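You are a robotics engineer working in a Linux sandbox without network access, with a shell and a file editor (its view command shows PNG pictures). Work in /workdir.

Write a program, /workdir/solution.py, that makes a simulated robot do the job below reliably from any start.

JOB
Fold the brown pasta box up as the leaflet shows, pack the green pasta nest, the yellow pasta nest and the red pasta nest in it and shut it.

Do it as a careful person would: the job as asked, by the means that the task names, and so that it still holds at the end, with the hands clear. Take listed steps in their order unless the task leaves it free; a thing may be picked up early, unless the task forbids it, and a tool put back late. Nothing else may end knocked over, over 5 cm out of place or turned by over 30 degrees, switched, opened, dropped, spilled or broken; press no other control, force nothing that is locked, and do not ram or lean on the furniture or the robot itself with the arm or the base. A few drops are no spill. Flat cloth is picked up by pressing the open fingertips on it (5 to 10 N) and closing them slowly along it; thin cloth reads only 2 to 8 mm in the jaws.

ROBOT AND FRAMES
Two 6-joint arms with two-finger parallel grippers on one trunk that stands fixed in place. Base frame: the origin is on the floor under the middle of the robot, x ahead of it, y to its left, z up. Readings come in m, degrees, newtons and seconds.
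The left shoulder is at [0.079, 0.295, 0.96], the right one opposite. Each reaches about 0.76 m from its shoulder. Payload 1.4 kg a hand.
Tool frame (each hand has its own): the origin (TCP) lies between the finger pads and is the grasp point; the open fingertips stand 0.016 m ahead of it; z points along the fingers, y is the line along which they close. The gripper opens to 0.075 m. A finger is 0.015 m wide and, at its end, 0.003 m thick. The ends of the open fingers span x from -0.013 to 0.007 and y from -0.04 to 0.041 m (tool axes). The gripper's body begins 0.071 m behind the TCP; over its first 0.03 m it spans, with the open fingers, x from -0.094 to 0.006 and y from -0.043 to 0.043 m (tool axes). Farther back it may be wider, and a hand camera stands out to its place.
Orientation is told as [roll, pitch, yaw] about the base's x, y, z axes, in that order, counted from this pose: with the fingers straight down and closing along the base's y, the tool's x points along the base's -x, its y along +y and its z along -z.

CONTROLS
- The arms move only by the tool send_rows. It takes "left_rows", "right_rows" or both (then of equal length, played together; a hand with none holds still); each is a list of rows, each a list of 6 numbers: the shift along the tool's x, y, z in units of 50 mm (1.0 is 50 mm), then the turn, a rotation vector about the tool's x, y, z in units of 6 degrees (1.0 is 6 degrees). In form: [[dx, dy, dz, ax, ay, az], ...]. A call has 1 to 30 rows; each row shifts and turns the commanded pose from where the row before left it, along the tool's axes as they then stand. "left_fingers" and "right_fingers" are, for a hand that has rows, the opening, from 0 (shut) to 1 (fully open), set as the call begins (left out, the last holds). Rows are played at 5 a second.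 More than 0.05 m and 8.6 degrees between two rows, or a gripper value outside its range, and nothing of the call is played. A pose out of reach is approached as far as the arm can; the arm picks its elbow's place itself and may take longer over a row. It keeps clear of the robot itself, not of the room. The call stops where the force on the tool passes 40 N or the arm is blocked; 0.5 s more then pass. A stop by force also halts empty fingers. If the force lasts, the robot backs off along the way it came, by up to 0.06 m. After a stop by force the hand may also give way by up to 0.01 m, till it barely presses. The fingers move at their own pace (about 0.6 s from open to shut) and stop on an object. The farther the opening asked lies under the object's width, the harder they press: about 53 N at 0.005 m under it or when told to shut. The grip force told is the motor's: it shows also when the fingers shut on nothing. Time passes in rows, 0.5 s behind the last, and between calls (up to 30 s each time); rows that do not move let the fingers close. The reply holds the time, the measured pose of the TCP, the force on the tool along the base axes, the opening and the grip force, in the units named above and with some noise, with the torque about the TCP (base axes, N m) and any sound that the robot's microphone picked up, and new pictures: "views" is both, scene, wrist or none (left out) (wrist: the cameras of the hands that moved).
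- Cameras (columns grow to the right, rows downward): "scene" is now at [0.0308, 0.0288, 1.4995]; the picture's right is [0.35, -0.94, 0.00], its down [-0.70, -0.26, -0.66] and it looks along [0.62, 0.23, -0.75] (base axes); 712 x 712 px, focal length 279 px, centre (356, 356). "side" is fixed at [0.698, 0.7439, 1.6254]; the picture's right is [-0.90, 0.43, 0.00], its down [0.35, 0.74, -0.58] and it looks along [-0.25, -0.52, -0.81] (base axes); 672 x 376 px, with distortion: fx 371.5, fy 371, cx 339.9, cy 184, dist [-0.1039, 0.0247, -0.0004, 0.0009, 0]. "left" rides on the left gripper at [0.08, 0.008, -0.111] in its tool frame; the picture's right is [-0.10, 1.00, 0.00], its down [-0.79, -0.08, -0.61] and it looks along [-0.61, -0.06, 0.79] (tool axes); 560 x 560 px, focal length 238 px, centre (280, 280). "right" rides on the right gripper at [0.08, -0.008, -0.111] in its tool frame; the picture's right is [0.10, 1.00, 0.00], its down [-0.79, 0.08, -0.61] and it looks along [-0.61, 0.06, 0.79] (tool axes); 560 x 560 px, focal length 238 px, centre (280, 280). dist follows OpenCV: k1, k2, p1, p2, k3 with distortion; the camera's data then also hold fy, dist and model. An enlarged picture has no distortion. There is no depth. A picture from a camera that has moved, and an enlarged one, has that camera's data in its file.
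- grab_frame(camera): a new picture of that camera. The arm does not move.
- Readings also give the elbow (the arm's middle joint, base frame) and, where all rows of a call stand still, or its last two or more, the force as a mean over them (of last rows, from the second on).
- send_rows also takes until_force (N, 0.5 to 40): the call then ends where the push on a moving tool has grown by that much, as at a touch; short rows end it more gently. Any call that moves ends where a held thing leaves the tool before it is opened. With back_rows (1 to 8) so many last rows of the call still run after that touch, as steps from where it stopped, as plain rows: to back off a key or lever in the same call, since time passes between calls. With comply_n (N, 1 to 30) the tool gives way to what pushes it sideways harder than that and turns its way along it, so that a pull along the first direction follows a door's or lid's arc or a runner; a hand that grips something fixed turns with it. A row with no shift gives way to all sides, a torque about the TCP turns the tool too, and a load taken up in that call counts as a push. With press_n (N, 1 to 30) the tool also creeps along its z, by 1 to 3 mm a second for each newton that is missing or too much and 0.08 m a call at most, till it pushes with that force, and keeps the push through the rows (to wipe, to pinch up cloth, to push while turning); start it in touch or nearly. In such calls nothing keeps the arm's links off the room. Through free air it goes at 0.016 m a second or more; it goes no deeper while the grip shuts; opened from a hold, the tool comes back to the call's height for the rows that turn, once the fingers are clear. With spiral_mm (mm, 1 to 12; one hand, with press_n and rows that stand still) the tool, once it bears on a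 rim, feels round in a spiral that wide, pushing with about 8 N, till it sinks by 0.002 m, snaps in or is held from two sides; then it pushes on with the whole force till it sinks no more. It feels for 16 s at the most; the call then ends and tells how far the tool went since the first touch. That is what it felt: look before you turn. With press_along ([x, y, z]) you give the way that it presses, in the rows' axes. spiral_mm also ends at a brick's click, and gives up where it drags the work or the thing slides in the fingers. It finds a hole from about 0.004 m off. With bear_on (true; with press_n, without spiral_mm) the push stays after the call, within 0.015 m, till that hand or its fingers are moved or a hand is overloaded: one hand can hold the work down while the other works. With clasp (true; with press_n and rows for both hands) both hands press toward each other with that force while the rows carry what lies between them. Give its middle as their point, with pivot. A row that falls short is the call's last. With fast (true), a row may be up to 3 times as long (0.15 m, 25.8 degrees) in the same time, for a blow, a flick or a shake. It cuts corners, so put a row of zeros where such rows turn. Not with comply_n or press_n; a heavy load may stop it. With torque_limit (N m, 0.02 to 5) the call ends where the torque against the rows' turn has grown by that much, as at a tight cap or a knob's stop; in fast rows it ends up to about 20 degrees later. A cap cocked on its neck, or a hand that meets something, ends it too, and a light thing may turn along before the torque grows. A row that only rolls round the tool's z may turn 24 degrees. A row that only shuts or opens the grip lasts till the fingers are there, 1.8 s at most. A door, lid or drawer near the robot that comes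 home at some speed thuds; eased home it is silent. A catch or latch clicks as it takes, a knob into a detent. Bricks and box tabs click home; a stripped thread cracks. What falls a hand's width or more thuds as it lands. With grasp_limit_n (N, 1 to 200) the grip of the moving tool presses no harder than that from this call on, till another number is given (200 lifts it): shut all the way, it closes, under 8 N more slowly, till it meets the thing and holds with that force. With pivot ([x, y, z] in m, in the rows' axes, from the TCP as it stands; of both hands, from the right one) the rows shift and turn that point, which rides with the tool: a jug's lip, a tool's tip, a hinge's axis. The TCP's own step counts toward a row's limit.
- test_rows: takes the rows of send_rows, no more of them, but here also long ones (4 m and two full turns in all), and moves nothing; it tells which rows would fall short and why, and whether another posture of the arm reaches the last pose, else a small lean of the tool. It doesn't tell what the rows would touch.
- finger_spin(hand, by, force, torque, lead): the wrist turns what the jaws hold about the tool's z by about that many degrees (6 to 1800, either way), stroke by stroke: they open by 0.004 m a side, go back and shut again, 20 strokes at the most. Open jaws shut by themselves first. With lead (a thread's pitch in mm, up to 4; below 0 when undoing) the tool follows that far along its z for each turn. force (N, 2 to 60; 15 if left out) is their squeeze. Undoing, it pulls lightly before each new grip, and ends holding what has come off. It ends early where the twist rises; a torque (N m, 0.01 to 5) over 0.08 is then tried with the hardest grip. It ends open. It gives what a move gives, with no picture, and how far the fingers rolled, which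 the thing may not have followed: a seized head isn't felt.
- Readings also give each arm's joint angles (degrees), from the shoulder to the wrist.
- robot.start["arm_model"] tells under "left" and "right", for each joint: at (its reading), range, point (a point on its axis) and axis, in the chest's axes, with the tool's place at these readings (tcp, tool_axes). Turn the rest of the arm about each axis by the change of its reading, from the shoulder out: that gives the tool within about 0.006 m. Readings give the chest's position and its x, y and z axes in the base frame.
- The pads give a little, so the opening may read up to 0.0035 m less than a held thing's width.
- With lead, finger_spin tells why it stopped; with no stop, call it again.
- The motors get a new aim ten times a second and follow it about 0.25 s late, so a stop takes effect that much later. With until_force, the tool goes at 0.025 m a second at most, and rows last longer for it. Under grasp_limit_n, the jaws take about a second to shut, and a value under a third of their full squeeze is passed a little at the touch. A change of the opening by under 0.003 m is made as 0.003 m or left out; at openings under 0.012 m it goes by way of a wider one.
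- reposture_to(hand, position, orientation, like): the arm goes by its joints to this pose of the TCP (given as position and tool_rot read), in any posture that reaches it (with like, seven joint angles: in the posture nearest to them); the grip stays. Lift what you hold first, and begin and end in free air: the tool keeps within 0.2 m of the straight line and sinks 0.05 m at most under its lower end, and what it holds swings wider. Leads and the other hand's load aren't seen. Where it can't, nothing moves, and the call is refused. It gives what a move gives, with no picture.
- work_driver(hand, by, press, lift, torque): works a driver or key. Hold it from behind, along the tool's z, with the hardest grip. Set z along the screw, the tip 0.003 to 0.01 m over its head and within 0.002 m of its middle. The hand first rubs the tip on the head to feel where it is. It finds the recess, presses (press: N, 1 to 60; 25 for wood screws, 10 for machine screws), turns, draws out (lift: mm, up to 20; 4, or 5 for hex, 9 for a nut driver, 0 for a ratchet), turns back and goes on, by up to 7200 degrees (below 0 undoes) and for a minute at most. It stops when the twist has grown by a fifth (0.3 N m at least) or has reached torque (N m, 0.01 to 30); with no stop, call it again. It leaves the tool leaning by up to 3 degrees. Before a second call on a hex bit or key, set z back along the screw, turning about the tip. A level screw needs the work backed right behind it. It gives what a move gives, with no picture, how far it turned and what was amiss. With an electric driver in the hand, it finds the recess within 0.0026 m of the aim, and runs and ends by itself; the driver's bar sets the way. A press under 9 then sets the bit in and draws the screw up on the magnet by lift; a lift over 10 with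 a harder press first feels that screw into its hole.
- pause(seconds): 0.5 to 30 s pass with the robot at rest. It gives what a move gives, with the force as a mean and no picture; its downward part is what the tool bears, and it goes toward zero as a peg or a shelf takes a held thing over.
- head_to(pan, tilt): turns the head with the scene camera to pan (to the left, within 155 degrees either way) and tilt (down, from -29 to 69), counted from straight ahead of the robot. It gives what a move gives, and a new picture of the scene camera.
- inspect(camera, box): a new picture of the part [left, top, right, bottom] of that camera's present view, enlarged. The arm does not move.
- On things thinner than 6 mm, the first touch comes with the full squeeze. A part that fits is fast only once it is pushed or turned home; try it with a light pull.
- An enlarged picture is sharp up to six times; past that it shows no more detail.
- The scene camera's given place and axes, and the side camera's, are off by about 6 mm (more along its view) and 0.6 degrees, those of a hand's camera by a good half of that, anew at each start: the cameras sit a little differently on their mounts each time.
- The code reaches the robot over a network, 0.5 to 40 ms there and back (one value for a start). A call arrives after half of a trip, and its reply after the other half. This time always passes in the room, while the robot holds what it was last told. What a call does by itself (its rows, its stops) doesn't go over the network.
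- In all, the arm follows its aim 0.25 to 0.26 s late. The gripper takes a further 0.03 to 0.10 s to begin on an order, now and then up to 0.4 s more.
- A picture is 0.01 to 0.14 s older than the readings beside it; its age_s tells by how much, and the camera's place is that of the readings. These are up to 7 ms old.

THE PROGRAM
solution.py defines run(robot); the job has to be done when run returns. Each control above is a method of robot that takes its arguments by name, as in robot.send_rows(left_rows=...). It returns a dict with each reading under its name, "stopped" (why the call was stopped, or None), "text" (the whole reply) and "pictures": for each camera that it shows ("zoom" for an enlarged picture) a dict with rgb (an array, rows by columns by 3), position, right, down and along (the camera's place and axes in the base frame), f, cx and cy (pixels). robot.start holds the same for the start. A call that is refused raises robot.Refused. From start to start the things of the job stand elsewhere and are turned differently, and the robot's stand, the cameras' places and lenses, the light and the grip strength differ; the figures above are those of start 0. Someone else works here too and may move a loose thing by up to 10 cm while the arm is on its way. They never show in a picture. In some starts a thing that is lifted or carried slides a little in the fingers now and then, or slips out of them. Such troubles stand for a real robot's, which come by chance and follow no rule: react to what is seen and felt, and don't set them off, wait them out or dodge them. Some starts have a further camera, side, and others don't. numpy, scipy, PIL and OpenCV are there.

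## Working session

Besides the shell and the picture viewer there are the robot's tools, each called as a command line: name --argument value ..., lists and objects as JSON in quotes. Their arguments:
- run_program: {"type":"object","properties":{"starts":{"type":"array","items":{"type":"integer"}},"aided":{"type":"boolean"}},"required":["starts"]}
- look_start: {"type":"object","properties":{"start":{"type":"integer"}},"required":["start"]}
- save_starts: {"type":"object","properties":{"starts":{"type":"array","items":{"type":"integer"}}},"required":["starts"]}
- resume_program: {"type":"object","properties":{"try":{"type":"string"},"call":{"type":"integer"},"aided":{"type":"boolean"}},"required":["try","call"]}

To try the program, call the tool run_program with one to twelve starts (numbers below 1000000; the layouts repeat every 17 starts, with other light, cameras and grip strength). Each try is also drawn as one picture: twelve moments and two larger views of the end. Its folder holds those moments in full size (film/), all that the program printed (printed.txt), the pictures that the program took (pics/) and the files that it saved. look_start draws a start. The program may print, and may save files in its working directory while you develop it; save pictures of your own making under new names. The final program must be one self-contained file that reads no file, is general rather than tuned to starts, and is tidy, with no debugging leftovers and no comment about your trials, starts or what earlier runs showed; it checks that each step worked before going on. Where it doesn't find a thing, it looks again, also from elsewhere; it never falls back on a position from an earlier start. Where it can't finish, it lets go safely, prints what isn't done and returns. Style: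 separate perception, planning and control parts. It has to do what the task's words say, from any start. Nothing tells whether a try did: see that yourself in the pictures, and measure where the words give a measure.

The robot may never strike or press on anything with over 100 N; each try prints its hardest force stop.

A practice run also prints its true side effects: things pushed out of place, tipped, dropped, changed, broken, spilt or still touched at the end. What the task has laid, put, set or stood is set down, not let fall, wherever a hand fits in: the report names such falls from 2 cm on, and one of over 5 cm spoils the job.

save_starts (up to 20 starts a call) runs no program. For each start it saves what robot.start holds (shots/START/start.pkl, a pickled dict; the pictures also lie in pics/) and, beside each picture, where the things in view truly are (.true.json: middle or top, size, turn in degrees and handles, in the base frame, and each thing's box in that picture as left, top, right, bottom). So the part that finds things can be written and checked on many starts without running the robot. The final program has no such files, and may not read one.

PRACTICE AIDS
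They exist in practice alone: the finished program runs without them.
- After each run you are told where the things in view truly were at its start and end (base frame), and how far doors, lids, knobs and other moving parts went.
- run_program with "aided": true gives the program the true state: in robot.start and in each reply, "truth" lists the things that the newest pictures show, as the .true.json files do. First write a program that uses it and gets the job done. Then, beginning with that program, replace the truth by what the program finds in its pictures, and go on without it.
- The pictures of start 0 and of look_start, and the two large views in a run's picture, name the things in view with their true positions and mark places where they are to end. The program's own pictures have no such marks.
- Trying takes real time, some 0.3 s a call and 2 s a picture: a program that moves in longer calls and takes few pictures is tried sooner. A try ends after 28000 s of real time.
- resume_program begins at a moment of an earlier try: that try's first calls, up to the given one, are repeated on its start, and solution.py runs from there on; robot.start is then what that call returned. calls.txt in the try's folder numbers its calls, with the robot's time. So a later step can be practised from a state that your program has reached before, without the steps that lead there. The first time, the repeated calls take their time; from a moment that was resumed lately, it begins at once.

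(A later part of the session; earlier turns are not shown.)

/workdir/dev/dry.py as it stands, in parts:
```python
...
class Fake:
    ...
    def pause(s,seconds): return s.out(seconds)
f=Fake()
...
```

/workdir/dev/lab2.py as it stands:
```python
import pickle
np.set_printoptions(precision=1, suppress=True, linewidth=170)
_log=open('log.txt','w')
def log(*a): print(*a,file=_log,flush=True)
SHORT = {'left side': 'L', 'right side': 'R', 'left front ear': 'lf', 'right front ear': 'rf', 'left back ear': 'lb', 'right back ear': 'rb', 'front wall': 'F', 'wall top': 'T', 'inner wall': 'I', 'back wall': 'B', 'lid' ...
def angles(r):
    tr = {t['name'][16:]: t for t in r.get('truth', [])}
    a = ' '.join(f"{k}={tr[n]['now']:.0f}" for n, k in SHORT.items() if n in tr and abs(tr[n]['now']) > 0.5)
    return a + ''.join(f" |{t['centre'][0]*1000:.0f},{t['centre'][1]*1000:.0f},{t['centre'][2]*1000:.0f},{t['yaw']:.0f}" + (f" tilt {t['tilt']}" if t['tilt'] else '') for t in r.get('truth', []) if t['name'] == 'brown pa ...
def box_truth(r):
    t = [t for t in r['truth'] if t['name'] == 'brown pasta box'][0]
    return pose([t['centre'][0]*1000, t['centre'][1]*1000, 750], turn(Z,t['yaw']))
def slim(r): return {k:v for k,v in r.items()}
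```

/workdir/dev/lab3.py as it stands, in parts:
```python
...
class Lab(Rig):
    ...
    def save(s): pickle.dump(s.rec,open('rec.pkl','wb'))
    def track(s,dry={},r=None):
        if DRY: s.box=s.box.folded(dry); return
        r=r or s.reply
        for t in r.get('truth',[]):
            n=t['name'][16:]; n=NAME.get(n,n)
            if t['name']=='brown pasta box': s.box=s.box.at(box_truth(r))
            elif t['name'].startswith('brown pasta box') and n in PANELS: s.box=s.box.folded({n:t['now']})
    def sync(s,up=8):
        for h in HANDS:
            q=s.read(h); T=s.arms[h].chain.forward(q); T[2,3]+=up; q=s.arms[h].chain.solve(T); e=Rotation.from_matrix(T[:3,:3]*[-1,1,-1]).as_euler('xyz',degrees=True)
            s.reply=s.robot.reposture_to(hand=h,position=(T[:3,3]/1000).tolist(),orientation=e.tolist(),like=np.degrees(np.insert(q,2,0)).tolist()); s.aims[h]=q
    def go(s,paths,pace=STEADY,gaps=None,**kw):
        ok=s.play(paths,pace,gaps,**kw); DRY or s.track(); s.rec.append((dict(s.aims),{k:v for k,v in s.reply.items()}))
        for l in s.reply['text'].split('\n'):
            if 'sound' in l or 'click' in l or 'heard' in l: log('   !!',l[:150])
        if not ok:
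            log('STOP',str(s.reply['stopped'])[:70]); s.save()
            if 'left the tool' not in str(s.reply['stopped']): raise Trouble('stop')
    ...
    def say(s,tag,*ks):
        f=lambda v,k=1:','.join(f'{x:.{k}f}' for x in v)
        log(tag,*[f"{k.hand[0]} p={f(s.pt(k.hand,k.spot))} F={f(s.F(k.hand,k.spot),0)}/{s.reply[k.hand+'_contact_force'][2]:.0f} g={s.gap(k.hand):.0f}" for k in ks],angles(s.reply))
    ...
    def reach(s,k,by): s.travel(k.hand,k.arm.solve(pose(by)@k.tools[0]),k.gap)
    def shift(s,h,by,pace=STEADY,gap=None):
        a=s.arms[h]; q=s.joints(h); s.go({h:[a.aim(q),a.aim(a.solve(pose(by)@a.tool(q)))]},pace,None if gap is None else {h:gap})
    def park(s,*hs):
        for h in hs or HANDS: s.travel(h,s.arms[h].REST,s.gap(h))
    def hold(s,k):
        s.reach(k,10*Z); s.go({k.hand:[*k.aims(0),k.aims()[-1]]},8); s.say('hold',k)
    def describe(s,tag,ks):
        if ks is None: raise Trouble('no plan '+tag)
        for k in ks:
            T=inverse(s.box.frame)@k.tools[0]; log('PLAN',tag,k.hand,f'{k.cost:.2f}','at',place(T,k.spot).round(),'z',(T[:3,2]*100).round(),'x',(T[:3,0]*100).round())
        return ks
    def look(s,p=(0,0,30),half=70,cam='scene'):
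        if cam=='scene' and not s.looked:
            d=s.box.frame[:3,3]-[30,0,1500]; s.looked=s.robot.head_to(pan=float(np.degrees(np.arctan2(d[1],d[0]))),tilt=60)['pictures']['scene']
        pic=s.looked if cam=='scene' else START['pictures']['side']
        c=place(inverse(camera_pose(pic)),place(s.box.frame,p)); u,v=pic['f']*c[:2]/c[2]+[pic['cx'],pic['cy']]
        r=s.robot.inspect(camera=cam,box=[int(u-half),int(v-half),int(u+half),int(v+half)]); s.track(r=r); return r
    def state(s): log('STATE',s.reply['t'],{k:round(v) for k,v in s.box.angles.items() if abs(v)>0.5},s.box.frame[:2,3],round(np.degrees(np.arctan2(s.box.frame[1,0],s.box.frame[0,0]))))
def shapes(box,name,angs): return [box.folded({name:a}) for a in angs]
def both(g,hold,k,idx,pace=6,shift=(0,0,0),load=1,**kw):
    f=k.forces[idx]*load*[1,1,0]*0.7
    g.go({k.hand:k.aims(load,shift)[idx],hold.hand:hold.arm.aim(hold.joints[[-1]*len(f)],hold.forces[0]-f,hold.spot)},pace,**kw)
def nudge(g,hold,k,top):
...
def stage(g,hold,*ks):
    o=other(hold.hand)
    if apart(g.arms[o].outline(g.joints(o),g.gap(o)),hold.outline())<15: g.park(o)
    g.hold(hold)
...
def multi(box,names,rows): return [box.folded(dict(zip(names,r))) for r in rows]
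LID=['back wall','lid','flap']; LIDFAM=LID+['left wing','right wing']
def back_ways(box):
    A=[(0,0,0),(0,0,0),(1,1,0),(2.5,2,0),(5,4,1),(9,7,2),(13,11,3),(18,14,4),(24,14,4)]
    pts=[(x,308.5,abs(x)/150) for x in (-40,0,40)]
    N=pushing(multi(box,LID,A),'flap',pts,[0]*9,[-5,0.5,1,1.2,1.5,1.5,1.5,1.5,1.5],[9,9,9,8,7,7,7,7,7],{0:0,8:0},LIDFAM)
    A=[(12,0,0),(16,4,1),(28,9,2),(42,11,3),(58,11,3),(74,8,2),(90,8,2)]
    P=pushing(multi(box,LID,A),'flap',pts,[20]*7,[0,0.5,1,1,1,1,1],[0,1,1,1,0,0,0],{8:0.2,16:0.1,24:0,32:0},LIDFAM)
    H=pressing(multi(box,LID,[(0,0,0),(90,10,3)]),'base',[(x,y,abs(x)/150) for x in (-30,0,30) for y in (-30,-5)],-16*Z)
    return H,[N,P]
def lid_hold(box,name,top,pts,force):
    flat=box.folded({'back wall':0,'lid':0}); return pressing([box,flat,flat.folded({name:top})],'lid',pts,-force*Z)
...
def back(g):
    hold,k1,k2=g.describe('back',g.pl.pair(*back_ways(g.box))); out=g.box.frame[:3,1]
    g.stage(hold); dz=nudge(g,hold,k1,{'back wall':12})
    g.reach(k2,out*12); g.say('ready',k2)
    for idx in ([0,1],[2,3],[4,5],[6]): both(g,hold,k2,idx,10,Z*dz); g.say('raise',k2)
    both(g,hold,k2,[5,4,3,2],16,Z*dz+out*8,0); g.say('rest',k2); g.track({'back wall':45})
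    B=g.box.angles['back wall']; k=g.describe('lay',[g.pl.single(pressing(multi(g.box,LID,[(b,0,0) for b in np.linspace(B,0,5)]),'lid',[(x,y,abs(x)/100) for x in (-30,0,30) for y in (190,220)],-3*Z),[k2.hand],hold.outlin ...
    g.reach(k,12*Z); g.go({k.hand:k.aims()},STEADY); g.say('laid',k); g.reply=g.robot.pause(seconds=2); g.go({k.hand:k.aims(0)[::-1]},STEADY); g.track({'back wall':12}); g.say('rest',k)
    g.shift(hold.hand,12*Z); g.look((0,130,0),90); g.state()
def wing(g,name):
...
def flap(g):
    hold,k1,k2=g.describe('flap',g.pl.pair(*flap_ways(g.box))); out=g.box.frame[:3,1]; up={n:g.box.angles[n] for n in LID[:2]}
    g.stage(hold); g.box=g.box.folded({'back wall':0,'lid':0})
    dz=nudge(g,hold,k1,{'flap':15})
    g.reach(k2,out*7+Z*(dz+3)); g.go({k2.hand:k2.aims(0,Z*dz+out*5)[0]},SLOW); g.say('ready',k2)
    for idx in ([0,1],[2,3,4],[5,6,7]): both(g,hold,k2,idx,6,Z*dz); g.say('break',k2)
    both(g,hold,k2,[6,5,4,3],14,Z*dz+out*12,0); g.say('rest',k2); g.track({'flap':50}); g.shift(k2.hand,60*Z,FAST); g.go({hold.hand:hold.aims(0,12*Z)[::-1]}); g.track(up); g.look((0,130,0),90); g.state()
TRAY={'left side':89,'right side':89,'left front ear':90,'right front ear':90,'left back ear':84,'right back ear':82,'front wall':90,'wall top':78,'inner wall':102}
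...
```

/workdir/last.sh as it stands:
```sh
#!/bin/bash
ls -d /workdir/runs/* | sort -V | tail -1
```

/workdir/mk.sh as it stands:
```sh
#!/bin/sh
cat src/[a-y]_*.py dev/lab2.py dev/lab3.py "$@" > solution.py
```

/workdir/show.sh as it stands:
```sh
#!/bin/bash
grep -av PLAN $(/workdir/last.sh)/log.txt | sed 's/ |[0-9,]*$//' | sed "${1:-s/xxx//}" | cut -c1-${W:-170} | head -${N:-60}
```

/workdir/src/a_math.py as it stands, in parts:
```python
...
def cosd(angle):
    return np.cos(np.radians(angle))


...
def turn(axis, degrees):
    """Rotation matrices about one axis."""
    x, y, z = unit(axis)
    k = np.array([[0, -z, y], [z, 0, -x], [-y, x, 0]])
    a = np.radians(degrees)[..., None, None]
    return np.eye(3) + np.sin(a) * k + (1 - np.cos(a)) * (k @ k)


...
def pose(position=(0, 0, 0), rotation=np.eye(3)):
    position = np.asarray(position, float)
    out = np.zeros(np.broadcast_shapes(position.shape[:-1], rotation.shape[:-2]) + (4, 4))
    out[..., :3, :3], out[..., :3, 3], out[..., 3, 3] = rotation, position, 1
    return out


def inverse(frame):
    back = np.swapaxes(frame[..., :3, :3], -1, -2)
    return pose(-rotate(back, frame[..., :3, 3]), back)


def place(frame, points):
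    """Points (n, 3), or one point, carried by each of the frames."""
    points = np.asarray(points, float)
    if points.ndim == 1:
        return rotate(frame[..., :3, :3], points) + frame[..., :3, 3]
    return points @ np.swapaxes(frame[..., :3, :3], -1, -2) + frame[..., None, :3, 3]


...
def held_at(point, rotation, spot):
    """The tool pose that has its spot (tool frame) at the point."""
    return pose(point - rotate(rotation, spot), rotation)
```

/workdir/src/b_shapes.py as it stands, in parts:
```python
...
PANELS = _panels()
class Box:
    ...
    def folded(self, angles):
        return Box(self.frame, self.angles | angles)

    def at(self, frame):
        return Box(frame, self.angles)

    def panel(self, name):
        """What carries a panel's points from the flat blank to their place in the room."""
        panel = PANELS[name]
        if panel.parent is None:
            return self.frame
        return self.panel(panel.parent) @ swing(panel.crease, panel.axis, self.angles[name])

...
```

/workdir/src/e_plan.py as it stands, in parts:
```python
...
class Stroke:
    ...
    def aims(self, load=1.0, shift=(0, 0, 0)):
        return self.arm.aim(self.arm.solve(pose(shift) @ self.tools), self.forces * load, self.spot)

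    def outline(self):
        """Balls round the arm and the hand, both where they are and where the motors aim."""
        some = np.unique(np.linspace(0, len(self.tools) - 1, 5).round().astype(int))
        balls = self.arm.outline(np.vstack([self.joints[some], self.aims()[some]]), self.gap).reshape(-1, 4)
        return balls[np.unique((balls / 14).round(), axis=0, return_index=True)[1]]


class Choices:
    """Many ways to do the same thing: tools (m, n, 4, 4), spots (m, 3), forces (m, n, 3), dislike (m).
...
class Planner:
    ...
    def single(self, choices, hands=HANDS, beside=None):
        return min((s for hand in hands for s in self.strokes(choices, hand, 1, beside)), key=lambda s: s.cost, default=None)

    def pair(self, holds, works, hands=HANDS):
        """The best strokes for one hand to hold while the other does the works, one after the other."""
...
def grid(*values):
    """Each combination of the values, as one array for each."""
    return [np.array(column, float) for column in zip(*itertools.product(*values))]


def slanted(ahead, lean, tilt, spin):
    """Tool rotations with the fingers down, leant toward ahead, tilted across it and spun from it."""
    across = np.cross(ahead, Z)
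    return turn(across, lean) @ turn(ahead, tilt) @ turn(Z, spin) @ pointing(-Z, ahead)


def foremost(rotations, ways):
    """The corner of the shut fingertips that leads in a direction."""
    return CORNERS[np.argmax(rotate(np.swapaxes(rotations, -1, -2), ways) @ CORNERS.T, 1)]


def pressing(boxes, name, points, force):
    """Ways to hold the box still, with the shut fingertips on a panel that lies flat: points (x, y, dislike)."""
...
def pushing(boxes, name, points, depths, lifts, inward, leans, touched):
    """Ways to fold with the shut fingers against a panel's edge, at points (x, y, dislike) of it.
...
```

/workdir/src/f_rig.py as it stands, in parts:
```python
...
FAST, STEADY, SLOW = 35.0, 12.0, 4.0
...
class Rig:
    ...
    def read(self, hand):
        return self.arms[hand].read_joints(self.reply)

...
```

```bash
cd /workdir && python3 - <<'E'
s=open('dev/lab3.py').read()
a=s.index("    A=[(12,0,0),(16,4,1)"); b=s.index("    H=pressing(multi(box,LID,[(0,0,0),(90,10,3)])")
s=s[:a]+"    P=raise_way(box.folded({'lid':8}))\n"+s[b:]
s=s.replace("def back_ways(box):",'''def raise_way(box,top=90):
    B,D,P=[box.angles[n] for n in LID]; pts=[(x,308.5,abs(x)/150) for x in (-40,0,40)]
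    A=[(B,D,P)]+[(b,D+d,P+d/4) for b,d in zip(np.linspace(B+4,top,7),(4,9,11,11,9,8,8))]
    h=place(box.panel('flap'),(0,308.5,0))[2]-750
    return pushing(multi(box,LID,A),'flap',pts,[min(20,h-7)]+[20]*7,[0,0.5,1,1,1,1,1,1],[0,1,1,1,0,0,0,0],{8:0.3,16:0.15,24:0,32:0},LIDFAM)
def back_ways(box):''')
s=s.replace("(18,14,4),(24,14,4)]","(17,17,4),(20,26,4)]")
s=s.replace('''    g.stage(hold); dz=nudge(g,hold,k1,{'back wall':12})
''','''    g.stage(hold); dz=-1
    if g.box.angles['lid']<5: dz=nudge(g,hold,k1,{'lid':9})
    g.look((0,130,0),90); k2=g.describe('raise',[g.pl.single(raise_way(g.box),[k2.hand],hold.outline())])[0]
''').replace("for idx in ([0,1],[2,3],[4,5],[6]): both(g,hold,k2,idx,10,Z*dz); g.say('raise',k2)\n    both(g,hold,k2,[5,4,3,2]","for idx in ([0,1],[2,3],[4,5],[6,7]): both(g,hold,k2,idx,10,Z*dz); g.say('raise',k2)\n    both(g,hold,k2,[6,5,4,3]")
s=s.replace("[(b,0,0) for b in np.linspace(B,0,5)]","[(B*t,g.box.angles['lid']*t,0) for t in np.linspace(1,0,5)]")
s=s.replace("g.go({k.hand:k.aims(0)[::-1]},STEADY); g.track({'back wall':12})","g.go({k.hand:k.aims(0)[::-1]},STEADY); g.shift(k.hand,15*Z); g.track({'back wall':12})")
open('dev/lab3.py','w').write(s)
E
cat > dev/e15.py <<'E'
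def run(robot):
    g=Lab(robot,TRAY); g.box=g.box.at(pose((503,20,750),turn(Z,45))); g.sync()
    try:
        back(g)
        wing(g,'left wing')
        wing(g,'right wing')
        flap(g)
    except Trouble as e: log('TROUBLE',e)
    g.save()
E
./mk.sh dev/e15.py && python3 dev/dry.py rest; grep -a "PLAN\|TROUBLE\|ROUTE" /tmp/log.txt | cut -c1-150; sed -n '267,280p' runs/031_start9/calls.txt | tr '\n' ';'
```

```text
last: STATE 181.30000000000007 {'front wall': 90, 'wall top': 92, 'inner wall': 87, 'back wall': 12, 'lid'
dry t 181.30000000000007
PLAN back right 0.28 at [ 0. -5.  3.] z [ 47.  13. -87.] x [-78.  52. -34.]
PLAN back left 0.00 at [  0. 308.  -0.] z [   0.    0. -100.] x [-100.   -0.    0.]
PLAN back left 0.15 at [ -0. 299.   9.] z [  0. -41. -91.] x [-87. -46.  20.]
PLAN raise left 0.15 at [ -0. 298.  10.] z [  0. -41. -91.] x [-87. -46.  20.]
PLAN lay left 0.01 at [  0. 148.  89.] z [  -2.   -8. -100.] x [87. 50. -6.]
PLAN left wing left 0.16 at [ 20. 221.  50.] z [-21. -21. -96.] x [-71.  71.  -0.]
PLAN left wing right 0.06 at [-126.  210.    0.] z [ -0.  21. -98.] x [ 0. 98. 21.]
PLAN left wing right 0.23 at [-125.  210.    1.] z [ 25.  41. -88.] x [-11.  91.  39.]
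PLAN left wing right 0.06 at [-118.  210.   11.] z [ 14.  21. -97.] x [-3. 98. 21.]
PLAN right wing right 0.18 at [-20. 221.  50.] z [ 28.   8. -96.] x [ 26. -97.  -0.]
PLAN right wing left 0.00 at [126. 210.  -0.] z [   0.    0. -100.] x [ -0. 100.   0.]
PLAN right wing left 0.40 at [126. 210.   1.] z [   0.    0. -100.] x [ -0. 100.   0.]
PLAN right wing left 0.01 at [118. 210.  11.] z [-14.  -0. -99.] x [ -0. 100.   0.]
PLAN flap right 0.10 at [  0. 142.  20.] z [ 28.   8. -96.] x [-84.  51. -21.]
PLAN flap left 0.00 at [  0. 308.  -0.] z [   0.    0. -100.] x [-100.   -0.    0.]
PLAN flap left 0.15 at [  0. 306.   4.] z [ -0. -28. -96.] x [-87. -48.  14.]
267 530.0 s reposture_to;268 530.7 s reposture_to;269 536.3 s send_rows;270 541.1 s send_rows;271 542.2 s send_rows;272 545.5 s send_rows;273 547.5 s send_rows;274 548.8 s send_rows;275 550.1 s send_rows;276 551.2 s head_to;277 551.3 s inspect;278 555.1 s send_rows;279 556.8 s send_rows;280 559.8 s send_rows;
```

resume_program --try "runs/031_start9" --call 277 --aided true

```text
start 9: the program ran to its end; ended at 728 s after 98 calls; force stops 0; side effects: none; picture: runs/032_start9/film.png
truly, at the start (base frame, m): brown pasta box middle [0.392, 0.069, 0.751], turned 45.0 degrees; green pasta nest middle [0.655, -0.325, 0.771], turned 47.0 degrees; brown pasta box inside top [0.391, 0.07, 0.753], turned 45.0 degrees; yellow pasta nest middle [0.589, -0.264, 0.771], turned 97.0 degrees; red pasta nest middle [0.523, -0.202, 0.771], turned 147.0 degrees; brown pasta box left back ear middle [0.24, 0.058, 0.751], turned to 0.0 degrees (shut 90.0, open 0.0); brown pasta box left side middle [0.31, -0.013, 0.751], turned to 0.0 degrees (shut 90.0, open 0.0); brown pasta box back wall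 middle [0.321, 0.14, 0.751], turned to -0.0 degrees (shut 90.0, open 0.0); brown pasta box left lid wing middle [0.177, 0.135, 0.751], turned to 0.0 degrees (shut 90.0, open 0.0); brown pasta box lid middle [0.253, 0.208, 0.751], turned to 0.0 degrees (shut 90.0, open 0.0); brown pasta box left front ear middle [0.383, -0.085, 0.751], turned to -0.0 degrees (shut 90.0, open 0.0); brown pasta box front wall middle [0.464, -0.002, 0.751], turned to -0.0 degrees (shut 90.0, open 0.0); pasta board middle [0.589, -0.264, 0.754], turned 47.0 degrees; brown pasta box right back ear middle [0.403, 0.221, 0.751], turned to 0.0 degrees (shut 90.0, open 0.0); brown pasta box wall top middle [0.483, -0.022, 0.751], turned to -0.0 degrees (shut 90.0, open 0.0); brown pasta box lid flap middle [0.189, 0.272, 0.751], turned to 0.0 degrees (shut 90.0, open 0.0)
truly, at the end (base frame, m): brown pasta box middle [0.502, 0.02, 0.751], turned 45.0 degrees; green pasta nest middle [0.655, -0.325, 0.771], turned 47.0 degrees; brown pasta box inside top [0.501, 0.021, 0.753], turned 45.0 degrees; yellow pasta nest middle [0.589, -0.264, 0.771], turned 97.0 degrees; red pasta nest middle [0.523, -0.202, 0.771], turned 147.0 degrees; brown pasta box back wall middle [0.431, 0.091, 0.753], turned to 2.4 degrees (shut 90.0, open 0.0); brown pasta box lid middle [0.365, 0.159, 0.766], turned to 7.9 degrees (shut 90.0, open 0.0); brown pasta box lid flap middle [0.308, 0.216, 0.795], turned to 46.5 degrees (shut 90.0, open 0.0); brown pasta box right back ear middle [0.494, 0.12, 0.776], turned to 82.2 degrees (shut 90.0, open 0.0); brown pasta box left back ear middle [0.403, 0.028, 0.776], turned to 84.2 degrees (shut 90.0, open 0.0); brown pasta box right lid wing middle [0.429, 0.222, 0.785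], turned to 79.9 degrees (shut 90.0, open 0.0); brown pasta box left lid wing middle [0.301, 0.095, 0.784], turned to 78.3 degrees (shut 90.0, open 0.0); brown pasta box right side middle [0.567, 0.084, 0.776], turned to 89.4 degrees (shut 90.0, open 0.0); brown pasta box left side middle [0.437, -0.045, 0.776], turned to 89.4 degrees (shut 90.0, open 0.0); brown pasta box inner wall middle [0.551, -0.03, 0.776], turned to 87.4 degrees (shut 90.0, open 0.0); brown pasta box wall top middle [0.554, -0.032, 0.799], turned to 91.7 degrees (shut 90.0, open 0.0)
truly, parts that move: brown pasta box left back ear turns from 90 (shut) to 0 (open) degrees: 0 at the start, 0 to 84.3 on the way, 84.2 at the end; brown pasta box left side turns from 90 (shut) to 0 (open) degrees: 0 at the start, 0 to 89.5 on the way, 89.4 at the end; brown pasta box back wall turns from 90 (shut) to 0 (open) degrees: -0 at the start, -0.2 to 16.6 on the way, 2.4 at the end; brown pasta box left lid wing turns from 90 (shut) to 0 (open) degrees: 0 at the start, 0 to 136.7 on the way, 78.3 at the end; brown pasta box lid turns from 90 (shut) to 0 (open) degrees: 0 at the start, 0 to 40.9 on the way, 7.9 at the end; brown pasta box left front ear turns from 90 (shut) to 0 (open) degrees: -0 at the start, -0 to -0 on the way, -0 at the end; brown pasta box front wall turns from 90 (shut) to 0 (open) degrees: -0 at the start, -0 to 89.5 on the way, 89.4 at the end; brown pasta box right back ear turns from 90 (shut) to 0 (open) degrees: 0 at the start, 0 to 82.2 on the way, 82.2 at the end
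```

```bash
cd /workdir && N=80 ./show.sh 's/L=.*I=8.//;s/.front wall.*inner wall.: 8.//;s/.right side.*right back ear.: 8.//;s/.left side.*left back ear.: 8.//'
```

```text
hold r p=-3.8,-6.3,-2.1 F=-2,0,-13/18 g=0 
down dz=-2.0 l p=3.7,314.5,-2.0 F=-1,-0,-6/4 g=0 
edge l p=2.5,310.7,-1.8 F=-1,-9,-7/2 g=0 
load l p=2.0,310.9,-1.7 F=-1,-10,-7/3 g=0 
lift l p=2.1,311.2,-1.6 F=-1,-10,-2/-1 g=0 
lift l p=2.1,309.3,15.2 F=-2,-9,-1/-2 g=0  B=2 D=3 P=1
lift l p=3.1,301.4,57.0 F=-1,-8,-1/-3 g=0  B=7 D=9 P=1
lift l p=4.1,239.9,148.2 F=-0,-3,-3/-1 g=0  B=9 D=41 P=3
off l p=-0.4,253.5,149.0 F=0,0,1/-1 g=0  D=10 P=1
ready l p=-1.9,309.8,13.9 F=0,-0,-1/2 g=0  D=10 P=1
raise l p=-1.3,296.3,36.4 F=0,-2,2/-2 g=0  D=17 P=1
raise l p=0.4,218.1,155.3 F=-0,-1,-1/-2 g=0  B=17 D=40 P=2
raise l p=1.1,126.0,203.9 F=0,-1,-1/-1 g=0  B=3 D=16 P=1
raise l p=0.3,25.2,205.6 F=0,0,-1/0 g=0  B=4 D=17
rest l p=-1.1,224.6,153.7 F=1,3,6/0 g=0  B=4 D=17 P=1
laid l p=-0.5,190.1,1.4 F=0,-0,-1/4 g=0  D=1 P=1
rest l p=-0.7,185.4,37.6 F=0,0,3/-1 g=0  B=2 D=8 P=1
STATE 602.1 {, 'back wall': 2, 'lid': 8, 'flap': 1, , } [503.  20.] 45
hold l p=21.4,229.3,0.8 F=-0,2,-23/28 g=0  D=2 P=1 |502,20,759,45 tilt 4
down dz=-3.5 r p=-135.0,205.6,-3.5 F=1,1,-8/10 g=0  B=2 D=2 P=1 |502,20,759,45 tilt 4
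edge r p=-128.0,204.8,-3.6 F=9,3,-6/4 g=0  B=2 D=2 P=1 |502,20,759,45 tilt 4
load r p=-132.1,203.1,-4.1 F=20,3,-8/-1 g=0  B=2 D=2 P=1 |502,20,759,45 tilt 4
lift r p=-131.8,204.5,-1.3 F=22,4,-4/-1 g=0  B=2 D=2 P=1 lw=4 |502,20,759,45 tilt 4
lift r p=-131.4,203.9,4.1 F=22,4,-1/-2 g=0  B=2 D=2 P=1 lw=13 |502,20,759,45 tilt 4
lift r p=-127.4,203.9,14.3 F=24,6,-6/0 g=0  B=2 D=2 P=1 lw=27 |502,20,759,45 tilt 4
lift r p=-35.4,208.3,44.7 F=1,-1,1/-1 g=0  B=2 D=2 P=1 lw=7 |502,20,759,45 tilt 4
off r p=-128.5,209.0,16.2 F=-0,-1,2/-2 g=0  B=2 D=2 P=1 lw=7 |502,20,759,45 tilt 4
ready r p=-131.2,211.2,-3.0 F=1,-1,0/7 g=0  B=2 D=2 P=1 lw=7 |502,20,759,45 tilt 4
break r p=-126.5,208.4,-1.9 F=14,3,-4/0 g=0  B=2 D=2 P=1 lw=7 |502,20,759,45 tilt 4
break r p=-117.9,208.6,20.7 F=16,4,-3/3 g=0  B=2 D=2 P=1 lw=44 |502,20,759,45 tilt 4
break r p=-86.7,208.6,35.1 F=5,0,-2/3 g=0  B=2 D=2 P=1 lw=90 |502,20,759,45 tilt 4
set r p=-72.5,212.2,12.6 F=5,0,-6/6 g=0  B=2 D=2 P=1 lw=136 |502,20,759,45 tilt 4
wait r p=-72.2,212.2,12.5 F=5,0,-5/6 g=0  B=2 D=2 P=1 lw=137 |502,20,759,45 tilt 4
rest r p=-111.0,210.7,15.5 F=1,0,-0/-2 g=0  B=2 D=2 P=1 lw=78 |502,20,759,45 tilt 4
STATE 644.1 {, 'back wall': 2, 'lid': 8, 'flap': 1, , , 'left wing': 78} [502.  20.] 45
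hold r p=-24.2,229.0,-2.8 F=-1,1,-22/27 g=0  B=2 D=4 P=1 lw=78 |502,21,765,45 tilt 7
down dz=-2.6 l p=128.7,208.0,-2.6 F=-0,0,-7/9 g=0 L=89 R=89 rf=90 lb=84 rb=82 B=2 D=4 P=1 lw=78 |502,21,765,45 tilt 7
edge l p=128.2,207.0,-1.6 F=-9,1,-5/9 g=0 L=89 R=89 rf=90 lb=84 rb=82 B=2 D=4 P=1 lw=78 |502,21,765,45 tilt 7
load l p=128.2,207.5,-2.9 F=-20,1,-5/12 g=0 L=89 R=89 rf=90 lb=84 rb=82 B=2 D=4 P=1 lw=78 |502,21,765,45 tilt 7
lift l p=128.8,206.7,-2.7 F=-20,1,1/4 g=0 L=89 R=89 rf=90 lb=84 rb=82 B=2 D=4 P=1 lw=78 |502,21,765,45 tilt 7
lift l p=129.4,205.5,-1.4 F=-22,0,8/-3 g=0 L=89 R=89 rf=90 lb=84 rb=82 B=2 D=4 P=1 lw=78 rw=2 |502,21,765,45 tilt 7
lift l p=128.5,204.7,7.1 F=-22,0,5/-0 g=0 L=89 R=89 rf=90 lb=84 rb=82 B=2 D=4 P=1 lw=78 rw=14 |502,21,765,45 tilt 7
lift l p=126.9,205.1,13.0 F=-24,0,5/-1 g=0 L=89 R=89 rf=90 lb=84 rb=82 B=2 D=4 P=1 lw=78 rw=22 |502,21,765,45 tilt 7
off l p=125.2,207.6,18.8 F=1,0,-1/0 g=0 L=89 R=89 rf=90 lb=84 rb=82 B=2 D=4 P=1 lw=78 rw=7 |502,20,765,45 tilt 7
ready l p=129.8,208.2,-0.1 F=0,1,-2/2 g=0 L=89 R=89 rf=90 lb=84 rb=82 B=2 D=4 P=1 lw=78 rw=7 |502,20,765,45 tilt 7
break l p=129.0,208.7,-2.4 F=-11,0,-1/6 g=0 L=89 R=89 rf=90 lb=84 rb=82 B=2 D=4 P=1 lw=78 rw=6 |502,20,765,45 tilt 7
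break l p=123.7,208.3,14.9 F=-15,-0,5/-0 g=0 L=89 R=89 rf=90 lb=84 rb=82 B=2 D=4 P=1 lw=78 rw=33 |502,20,765,45 tilt 7
break l p=106.1,209.1,30.6 F=-11,-0,-1/6 g=0 L=89 R=89 rf=90 lb=84 rb=82 B=2 D=4 P=1 lw=78 rw=66 |502,20,765,45 tilt 7
set l p=76.1,208.4,12.0 F=-6,-1,-4/6 g=0 L=89 R=89 rf=90 lb=84 rb=82 B=2 D=4 P=1 lw=78 rw=136 |502,20,765,45 tilt 7
wait l p=74.6,208.8,10.9 F=-6,-1,-2/4 g=0 L=89 R=89 rf=90 lb=84 rb=82 B=2 D=4 P=1 lw=78 rw=140 |502,20,765,45 tilt 7
rest l p=111.6,208.7,16.5 F=-1,0,-1/0 g=0 L=89 R=89 rf=90 lb=84 rb=82 B=2 D=4 P=1 lw=78 rw=80 |502,20,765,45 tilt 7
STATE 693.2 {, 'back wall': 3, 'lid': 8, 'flap': 1, , 'right wing': 80, , 'left wing': 78} [502.  20.] 45
hold r p=-1.5,146.7,-0.5 F=-1,-0,-17/23 g=0  B=3 D=4 P=1 lw=78 rw=80 |502,20,763,45 tilt 6
down dz=-2.5 l p=1.4,315.0,-2.5 F=0,0,-3/9 g=0  B=3 D=4 P=1 lw=78 rw=80 |502,20,763,45 tilt 6
edge l p=-0.2,310.7,-1.9 F=-1,-9,-6/7 g=0  B=3 D=4 P=1 lw=78 rw=80 |502,20,763,45 tilt 6
load l p=-1.6,312.1,-2.5 F=-0,-13,-5/4 g=0  B=3 D=4 P=1 lw=78 rw=80 |502,20,763,45 tilt 6
lift l p=-1.7,312.1,-1.7 F=-1,-14,-0/-2 g=0  B=3 D=4 P=2 lw=78 rw=80 |502,20,763,45 tilt 6
lift l p=-1.6,311.4,3.4 F=-0,-14,3/-4 g=0  B=3 D=4 P=10 lw=78 rw=80 |502,20,763,45 tilt 6
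lift l p=-1.5,310.0,12.5 F=-0,-14,3/-5 g=0  B=3 D=4 P=15 lw=78 rw=80 |502,20,760,45 tilt 5
lift l p=-0.2,302.1,24.7 F=-0,-10,-0/-4 g=0  B=3 D=4 P=40 lw=78 rw=80 |502,20,762,45 tilt 6
off l p=-0.4,305.9,24.1 F=1,0,4/-2 g=0  B=3 D=4 P=16 lw=78 rw=80 |502,20,763,45 tilt 7
ready l p=-2.5,311.9,1.1 F=1,1,3/8 g=0  B=3 D=4 P=16 lw=78 rw=80 |502,20,763,45 tilt 7
break l p=-3.1,312.6,0.2 F=-1,-9,-7/18 g=0  B=3 D=4 P=16 lw=78 rw=80 |502,20,763,45 tilt 7
break l p=-2.9,293.9,23.1 F=1,-5,6/-5 g=0  B=3 D=4 P=53 lw=78 rw=80 |502,20,763,45 tilt 7
break l p=-2.9,267.1,29.1 F=1,-2,6/2 g=0  B=3 D=4 P=96 lw=78 rw=80 |502,20,763,45 tilt 7
rest l p=-2.3,308.7,19.4 F=1,1,5/2 g=0  B=3 D=4 P=47 lw=78 rw=80 |502,20,763,45 tilt 7
STATE 727.8 {, 'back wall': 2, 'lid': 8, 'flap': 46, , 'right wing': 80, , 'left wing': 78} [502.  20.] 45
```

```bash
cd /workdir
tail -2 runs/032_start9/calls.txt
cat >> dev/lab3.py <<'E'
def tracing(boxes,path,leans,forces,sign,touched,alongs=(0,),extra={0:0}):
    """path: (y,z) in the box frame; fingers point toward sign*y."""
    F=boxes[0].frame; ahead=F[:3,1]*sign; path=np.array(path,float); forces=np.array(forces,float)
    x,more,tilt,spin=grid(alongs,list(extra),range(-36,37,12),(-90,-70,70,90))
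    R=slanted(ahead,more[:,None]+np.array(leans,float),tilt[:,None],spin[:,None])
    spots=foremost(R[:,len(path)//2],ahead-0.3*Z)
    tips=place(F,np.c_[0*path[:,0],path])+x[:,None,None]*F[:3,0]
    return Choices(held_at(tips,R,spots[:,None]),spots,np.c_[0*forces[:,0],forces]@F[:3,:3].T,0,np.abs(x)/100+np.array([extra[m] for m in more])+(tilt/50)**2+0.3*cosd(spin),boxes,touched)
def on_lid(box,rows):
    """rows: B, D, u, normal force, force up the lid"""
    boxes=multi(box,LID[:2],[r[:2] for r in rows]); fr=[inverse(box.frame)@b.panel('lid') for b in boxes]
    return boxes,[place(f,(0,124.7+r[2],0))[1:] for f,r in zip(fr,rows)],[(f[:3,2]*r[3]+f[:3,1]*r[4])[1:] for f,r in zip(fr,rows)]
E
cat > dev/e16.py <<'E'
def reset_wing(g,name,top):
    sx=np.sign(PANELS[name].crease[0]); pts=[(sx*126.3,y,abs(y-210)/100) for y in (190,210,232)]; box=g.box.folded({'back wall':0,'lid':0})
    A=np.linspace(70,top,7); S=pushing(shapes(box,name,A),name,pts,[10]*7,np.interp(A,[80,140,160],[0,6,8]),[0]*7,{0:0.1,8:0,16:0},[name])
    hold,k3=g.describe(name,g.pl.pair(lid_hold(g.box,name,150,[(-sx*x,y,abs(x-10)/150) for x in (-10,20,50) for y in (160,195,230)],14),[S])); out=g.box.frame[:3,0]*sx
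    up={n:g.box.angles[n] for n in LID[:2]}; g.stage(hold); g.box=g.box.folded({'back wall':0,'lid':0}); dz=-2
    g.reach(k3,out*7); both(g,hold,k3,list(range(7)),10,Z*dz); g.say('set',k3)
    g.reply=g.robot.pause(seconds=3)
    both(g,hold,k3,[5,4,3,2,1,0],14,Z*dz,0); g.say('rest',k3); g.track({name:88}); g.shift(k3.hand,60*Z,FAST); g.go({hold.hand:hold.aims(0,12*Z)[::-1]}); g.track(up); g.look((0,130,0),90); g.state()
def raise2(g):
    rows=[(6,24,128,0,0),(10,36,125,1,0),(14,48,120,1.5,0),(17,56,110,1.5,0),(20,56,75,2,0),(26,50,40,4,1),(40,42,25,5,2),(56,36,18,5,2),(73,32,14,5,1),(92,30,12,6,0)]
    boxes,path,forces=on_lid(g.box,rows)
    W=tracing([g.box,boxes[0]]+boxes,[(305,9),(262,10)]+path,[26,26,28,32,38,42,45,45,42,38,34,30],[(0,0)]*2+forces,-1,LIDFAM,(-30,0,30))
    W.boxes=[g.box]+[g.box.folded({'back wall':60,'lid':60})]*11
    H=pressing(multi(g.box,LID[:2],[(0,0),(90,20)]),'base',[(x,y,abs(x)/150) for x in (-30,0,30) for y in (-40,-20)],-20*Z)
    hold,k=g.describe('raise',g.pl.pair(H,[W])); out=g.box.frame[:3,1]
    g.stage(hold); g.reach(k,out*5)
    for idx in ([0,1],[2,3],[4,5],[6],[7],[8],[9],[10],[11]): both(g,hold,k,idx,10,-Z); g.say('raise',k)
    g.reply=g.robot.pause(seconds=3)
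    both(g,hold,k,[10,9,8,7],14,out*10,0); g.say('rest',k); g.track({'back wall':47,'lid':22}); g.shift(k.hand,out*60,FAST); g.shift(hold.hand,12*Z); g.look((0,70,50),90); g.state()
def run(robot):
    g=Lab(robot,TRAY|{'back wall':2,'lid':8,'flap':46,'left wing':78,'right wing':80}); g.box=g.box.at(pose((502,20,750),turn(Z,45))); g.sync()
    try:
        reset_wing(g,'left wing',158); reset_wing(g,'right wing',158)
        raise2(g)
    except Trouble as e: log('TROUBLE',e)
    g.save()
E
./mk.sh dev/e16.py && python3 dev/dry.py rest; grep -a "PLAN\|TROUBLE\|ROUTE" /tmp/log.txt | cut -c1-150
```

```text
374 727.8 s send_rows
375 727.8 s inspect
last: STATE 76.10000000000002 {'front wall': 90, 'wall top': 92, 'inner wall': 87, 'back wall': 47, 'lid':
dry t 76.10000000000002
PLAN left wing left 0.27 at [ 50. 228.  23.] z [  -2.   -8. -100.] x [-50.  86.  -6.]
PLAN left wing right 0.00 at [-100.  210.   28.] z [ 14.   0. -99.] x [  0. 100.   0.]
PLAN right wing right 0.36 at [-50. 228.  23.] z [ 28.   8. -96.] x [-47. -86. -21.]
PLAN right wing left 0.00 at [100. 210.  28.] z [-14.  -0. -99.] x [ -0. 100.   0.]
PLAN raise right 0.29 at [  0. -40.   3.] z [ 34.  34. -87.] x [  6. -94. -34.]
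PLAN raise left 0.20 at [  0. 305.   9.] z [-21. -43. -88.] x [-92. -22.  33.]
```

resume_program --try "runs/032_start9" --call 375 --aided true

```text
start 9: the program ran to its end; ended at 816 s after 40 calls; force stops 0; side effects: none; picture: runs/033_start9/film.png
truly, at the start (base frame, m): brown pasta box middle [0.392, 0.069, 0.751], turned 45.0 degrees; green pasta nest middle [0.655, -0.325, 0.771], turned 47.0 degrees; brown pasta box inside top [0.391, 0.07, 0.753], turned 45.0 degrees; yellow pasta nest middle [0.589, -0.264, 0.771], turned 97.0 degrees; red pasta nest middle [0.523, -0.202, 0.771], turned 147.0 degrees; brown pasta box left back ear middle [0.24, 0.058, 0.751], turned to 0.0 degrees (shut 90.0, open 0.0); brown pasta box left side middle [0.31, -0.013, 0.751], turned to 0.0 degrees (shut 90.0, open 0.0); brown pasta box back wall middle [0.321, 0.14, 0.751], turned to -0.0 degrees (shut 90.0, open 0.0); brown pasta box left lid wing middle [0.177, 0.135, 0.751], turned to 0.0 degrees (shut 90.0, open 0.0); brown pasta box lid middle [0.253, 0.208, 0.751], turned to 0.0 degrees (shut 90.0, open 0.0); brown pasta box left front ear middle [0.383, -0.085, 0.751], turned to -0.0 degrees (shut 90.0, open 0.0); brown pasta box front wall middle [0.464, -0.002, 0.751], turned to -0.0 degrees (shut 90.0, open 0.0); pasta board middle [0.589, -0.264, 0.754], turned 47.0 degrees; brown pasta box right back ear middle [0.403, 0.221, 0.751], turned to 0.0 degrees (shut 90.0, open 0.0); brown pasta box wall top middle [0.483, -0.022, 0.751], turned to -0.0 degrees (shut 90.0, open 0.0); brown pasta box lid flap middle [0.189, 0.272, 0.751], turned to 0.0 degrees (shut 90.0, open 0.0)
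truly, at the end (base frame, m): brown pasta box middle [0.503, 0.02, 0.751], turned 45.0 degrees; green pasta nest middle [0.655, -0.325, 0.771], turned 47.0 degrees; brown pasta box inside top [0.502, 0.021, 0.753], turned 45.0 degrees; yellow pasta nest middle [0.589, -0.264, 0.771], turned 97.0 degrees; red pasta nest middle [0.523, -0.202, 0.771], turned 147.0 degrees; brown pasta box inner wall middle [0.552, -0.03, 0.776], turned to 87.4 degrees (shut 90.0, open 0.0); brown pasta box front wall middle [0.557, -0.035, 0.776], turned to 89.4 degrees (shut 90.0, open 0.0); brown pasta box wall top middle [0.555, -0.032, 0.799], turned to 91.7 degrees (shut 90.0, open 0.0); brown pasta box lid middle [0.399, 0.124, 0.834], turned to 50.9 degrees (shut 90.0, open 0.0); brown pasta box left front ear middle [0.51, -0.076, 0.776], turned to 89.6 degrees (shut 90.0, open 0.0); brown pasta box left side middle [0.438, -0.045, 0.776], turned to 89.4 degrees (shut 90.0, open 0.0); brown pasta box right side middle [0.568, 0.085, 0.776], turned to 89.4 degrees (shut 90.0, open 0.0); brown pasta box lid flap middle [0.386, 0.137, 0.919], turned to 40.1 degrees (shut 90.0, open 0.0); brown pasta box left back ear middle [0.406, 0.025, 0.776], turned to 92.8 degrees (shut 90.0, open 0.0); brown pasta box right back ear middle [0.497, 0.117, 0.776], turned to 91.4 degrees (shut 90.0, open 0.0); brown pasta box left lid wing middle [0.349, 0.051, 0.843], turned to 91.6 degrees (shut 90.0, open 0.0)
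truly, parts that move: brown pasta box left back ear turns from 90 (shut) to 0 (open) degrees: 0 at the start, 0 to 158.5 on the way, 92.8 at the end; brown pasta box left side turns from 90 (shut) to 0 (open) degrees: 0 at the start, 0 to 89.4 on the way, 89.4 at the end; brown pasta box back wall turns from 90 (shut) to 0 (open) degrees: -0 at the start, -0 to 42.1 on the way, 19.1 at the end; brown pasta box left lid wing turns from 90 (shut) to 0 (open) degrees: 0 at the start, 0 to 159.1 on the way, 91.6 at the end; brown pasta box lid turns from 90 (shut) to 0 (open) degrees: 0 at the start, 0 to 95.5 on the way, 50.9 at the end; brown pasta box left front ear turns from 90 (shut) to 0 (open) degrees: -0 at the start, -0 to 89.6 on the way, 89.6 at the end; brown pasta box front wall turns from 90 (shut) to 0 (open) degrees: -0 at the start, -0 to 89.4 on the way, 89.4 at the end; brown pasta box right back ear turns from 90 (shut) to 0 (open) degrees: 0 at the start, 0 to 105.6 on the way, 91.4 at the end
```

```bash
cd /workdir && cat > show.sh <<'E'
#!/bin/bash
grep -av PLAN $(/workdir/last.sh)/log.txt | sed 's/ |[0-9,]*$//' | sed -E "${1:-s/xxx//}" | cut -c1-${W:-170} | head -${N:-60}
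E
cat > lid.sh <<'E'
#!/bin/bash
N=${N:-80} /workdir/show.sh "s/ (L|R|lf|rf|T|I)=[0-9]+//g;s/'(front wall|wall top|inner wall|(left|right) (side|front ear))': [0-9]+,? ?//g;s/ F=89//"
E
chmod +x lid.sh; ./lid.sh
```

```text
hold l p=48.6,227.4,0.9 F=0,1,-12/15 g=0 lb=84 rb=82 B=3 D=5 P=46 lw=78 rw=80 |501,21,765,45 tilt 7
set r p=-56.9,208.7,10.9 F=1,-1,-5/6 g=0 lb=84 rb=82 B=3 D=5 P=46 lw=158 rw=80 |501,21,765,45 tilt 7
rest r p=-103.5,207.9,23.4 F=-1,-1,2/-2 g=0 lb=84 rb=82 B=3 D=5 P=46 lw=92 rw=80 |501,21,765,45 tilt 7
STATE 756.4 {'back wall': 3, 'lid': 8, 'flap': 46, 'right back ear': 82, 'right wing': 80, 'left back ear': 84, 'left wing': 92} [502.  20.] 45
hold r p=-52.7,227.9,0.8 F=-1,1,-13/18 g=0 lb=84 rb=82 B=3 D=4 P=46 lw=92 rw=80 |502,21,765,45 tilt 7
set l p=59.7,211.0,9.0 F=-3,-0,-4/5 g=0 lb=84 rb=82 B=3 D=4 P=46 lw=92 rw=162 |502,21,765,45 tilt 7
rest l p=100.3,208.1,27.5 F=-0,1,-2/1 g=0 lb=84 rb=82 B=3 D=4 P=46 lw=92 rw=94 |502,21,765,45 tilt 7
STATE 783.0 {'back wall': 3, 'lid': 8, 'flap': 46, 'right back ear': 82, 'right wing': 94, 'left back ear': 84, 'left wing': 92} [502.  20.] 45
hold r p=-2.4,-17.1,-2.2 F=-2,-1,-17/23 g=0 lb=84 rb=82 B=3 D=8 rw=94
raise l p=-1.6,267.2,8.2 F=-2,-4,-5/2 g=0 lb=84 D=8 P=74 lw=92 rw=94
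raise l p=-2.2,212.8,97.4 F=1,-0,1/-1 g=0 lb=84 D=36 P=47 lw=92 rw=94
raise l p=0.1,156.3,120.6 F=-1,-4,-1/1 g=0 lb=84 D=53 P=47 lw=92 rw=94
raise l p=0.4,139.5,91.3 F=0,-2,1/3 g=0 B=21 D=58 P=47 lw=92 rw=94
raise l p=-0.7,127.3,65.6 F=1,-4,1/0 g=0 B=22 D=64 P=47 lw=92 rw=94
raise l p=-1.6,109.6,67.4 F=1,0,1/-1 g=0 lb=84 rb=82 B=24 D=81 lw=92 rw=94
raise l p=-6.7,104.1,66.0 F=1,-9,-4/6 g=0 lb=93 rb=93 B=27 D=84 lw=92 rw=94
raise l p=-12.8,105.8,60.5 F=-1,-18,-12/9 g=0 lb=108 rb=106 B=29 D=84 lw=92
raise l p=-15.8,86.7,57.7 F=2,-13,-9/7 g=0 lb=158 B=42 D=95 lw=106 rw=108
rest l p=-1.8,142.0,59.2 F=1,2,3/0 g=0 B=19 D=52 P=40 lw=92 rw=94
STATE 815.9 {'back wall': 19, 'lid': 51, 'flap': 40, 'right back ear': 91, 'right wing': 94, 'left back ear': 93, 'left wing': 92} [503.  20.] 45
```

```bash
cd /workdir
tail -1 runs/033_start9/calls.txt
cat > dev/e17.py <<'E'
def raise3(g):
    B,D=g.box.angles['back wall'],g.box.angles['lid']
    rows=[(B,D,22,0,0),(B+10,D+3,20,5,2),(45,D+3,16,6,2),(60,D,13,6,1),(76,D,12,7,0),(92,D,12,8,0)]
    boxes,path,forces=on_lid(g.box,rows)
    W=tracing(boxes,path,[46,45,42,38,34,30],forces,-1,LIDFAM,(-30,0,30))
    H=pressing(multi(g.box,LID[:2],[(B,D),(90,20)]),'base',[(x,y,abs(x)/150) for x in (-30,0,30) for y in (-40,-20)],-20*Z)
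    H=pressing(boxes,'base',[(x,y,abs(x)/150) for x in (-30,0,30) for y in (-50,-40,-20)],-20*Z); H.boxes=[boxes[3]]*6
    hold,k=g.describe('raise',g.pl.pair(H,[W])); out=g.box.frame[:3,1]
    g.stage(hold); g.reach(k,out*15)
    for idx in ([0,1],[2],[3],[4]): both(g,hold,k,idx,10,-Z); g.say('raise',k)
    g.reply=g.robot.pause(seconds=3)
    both(g,hold,k,[3,2,1],14,out*10,0); g.say('rest',k); g.track({'back wall':40}); g.shift(k.hand,out*30,FAST); g.shift(hold.hand,12*Z); g.look((0,70,50),90); g.state()
def run(robot):
    g=Lab(robot,TRAY|{'back wall':19,'lid':51,'flap':40,'left wing':92,'right wing':94,'left back ear':92,'right back ear':92}); g.box=g.box.at(pose((503,20,750),turn(Z,45))); g.sync()
    try:
        raise3(g); g.park('right')
    except Trouble as e: log('TROUBLE',e)
    g.look((0,70,50),90,cam='side'); g.save()
E
./mk.sh dev/e17.py && python3 dev/dry.py rest; grep -a "PLAN\|TROUBLE\|ROUTE" /tmp/log.txt | cut -c1-150
```

```text
415 815.9 s inspect
last: STATE 23.999999999999996 {'front wall': 90, 'wall top': 92, 'inner wall': 87, 'back wall': 40, 'lid'
dry t 31.099999999999998
PLAN raise right 0.10 at [ -0. -50.   3.] z [ 21.  21. -96.] x [  2. -98. -21.]
PLAN raise left 0.58 at [  0. 131.  37.] z [  0. -72. -69.] x [-94. -24.  25.]
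```

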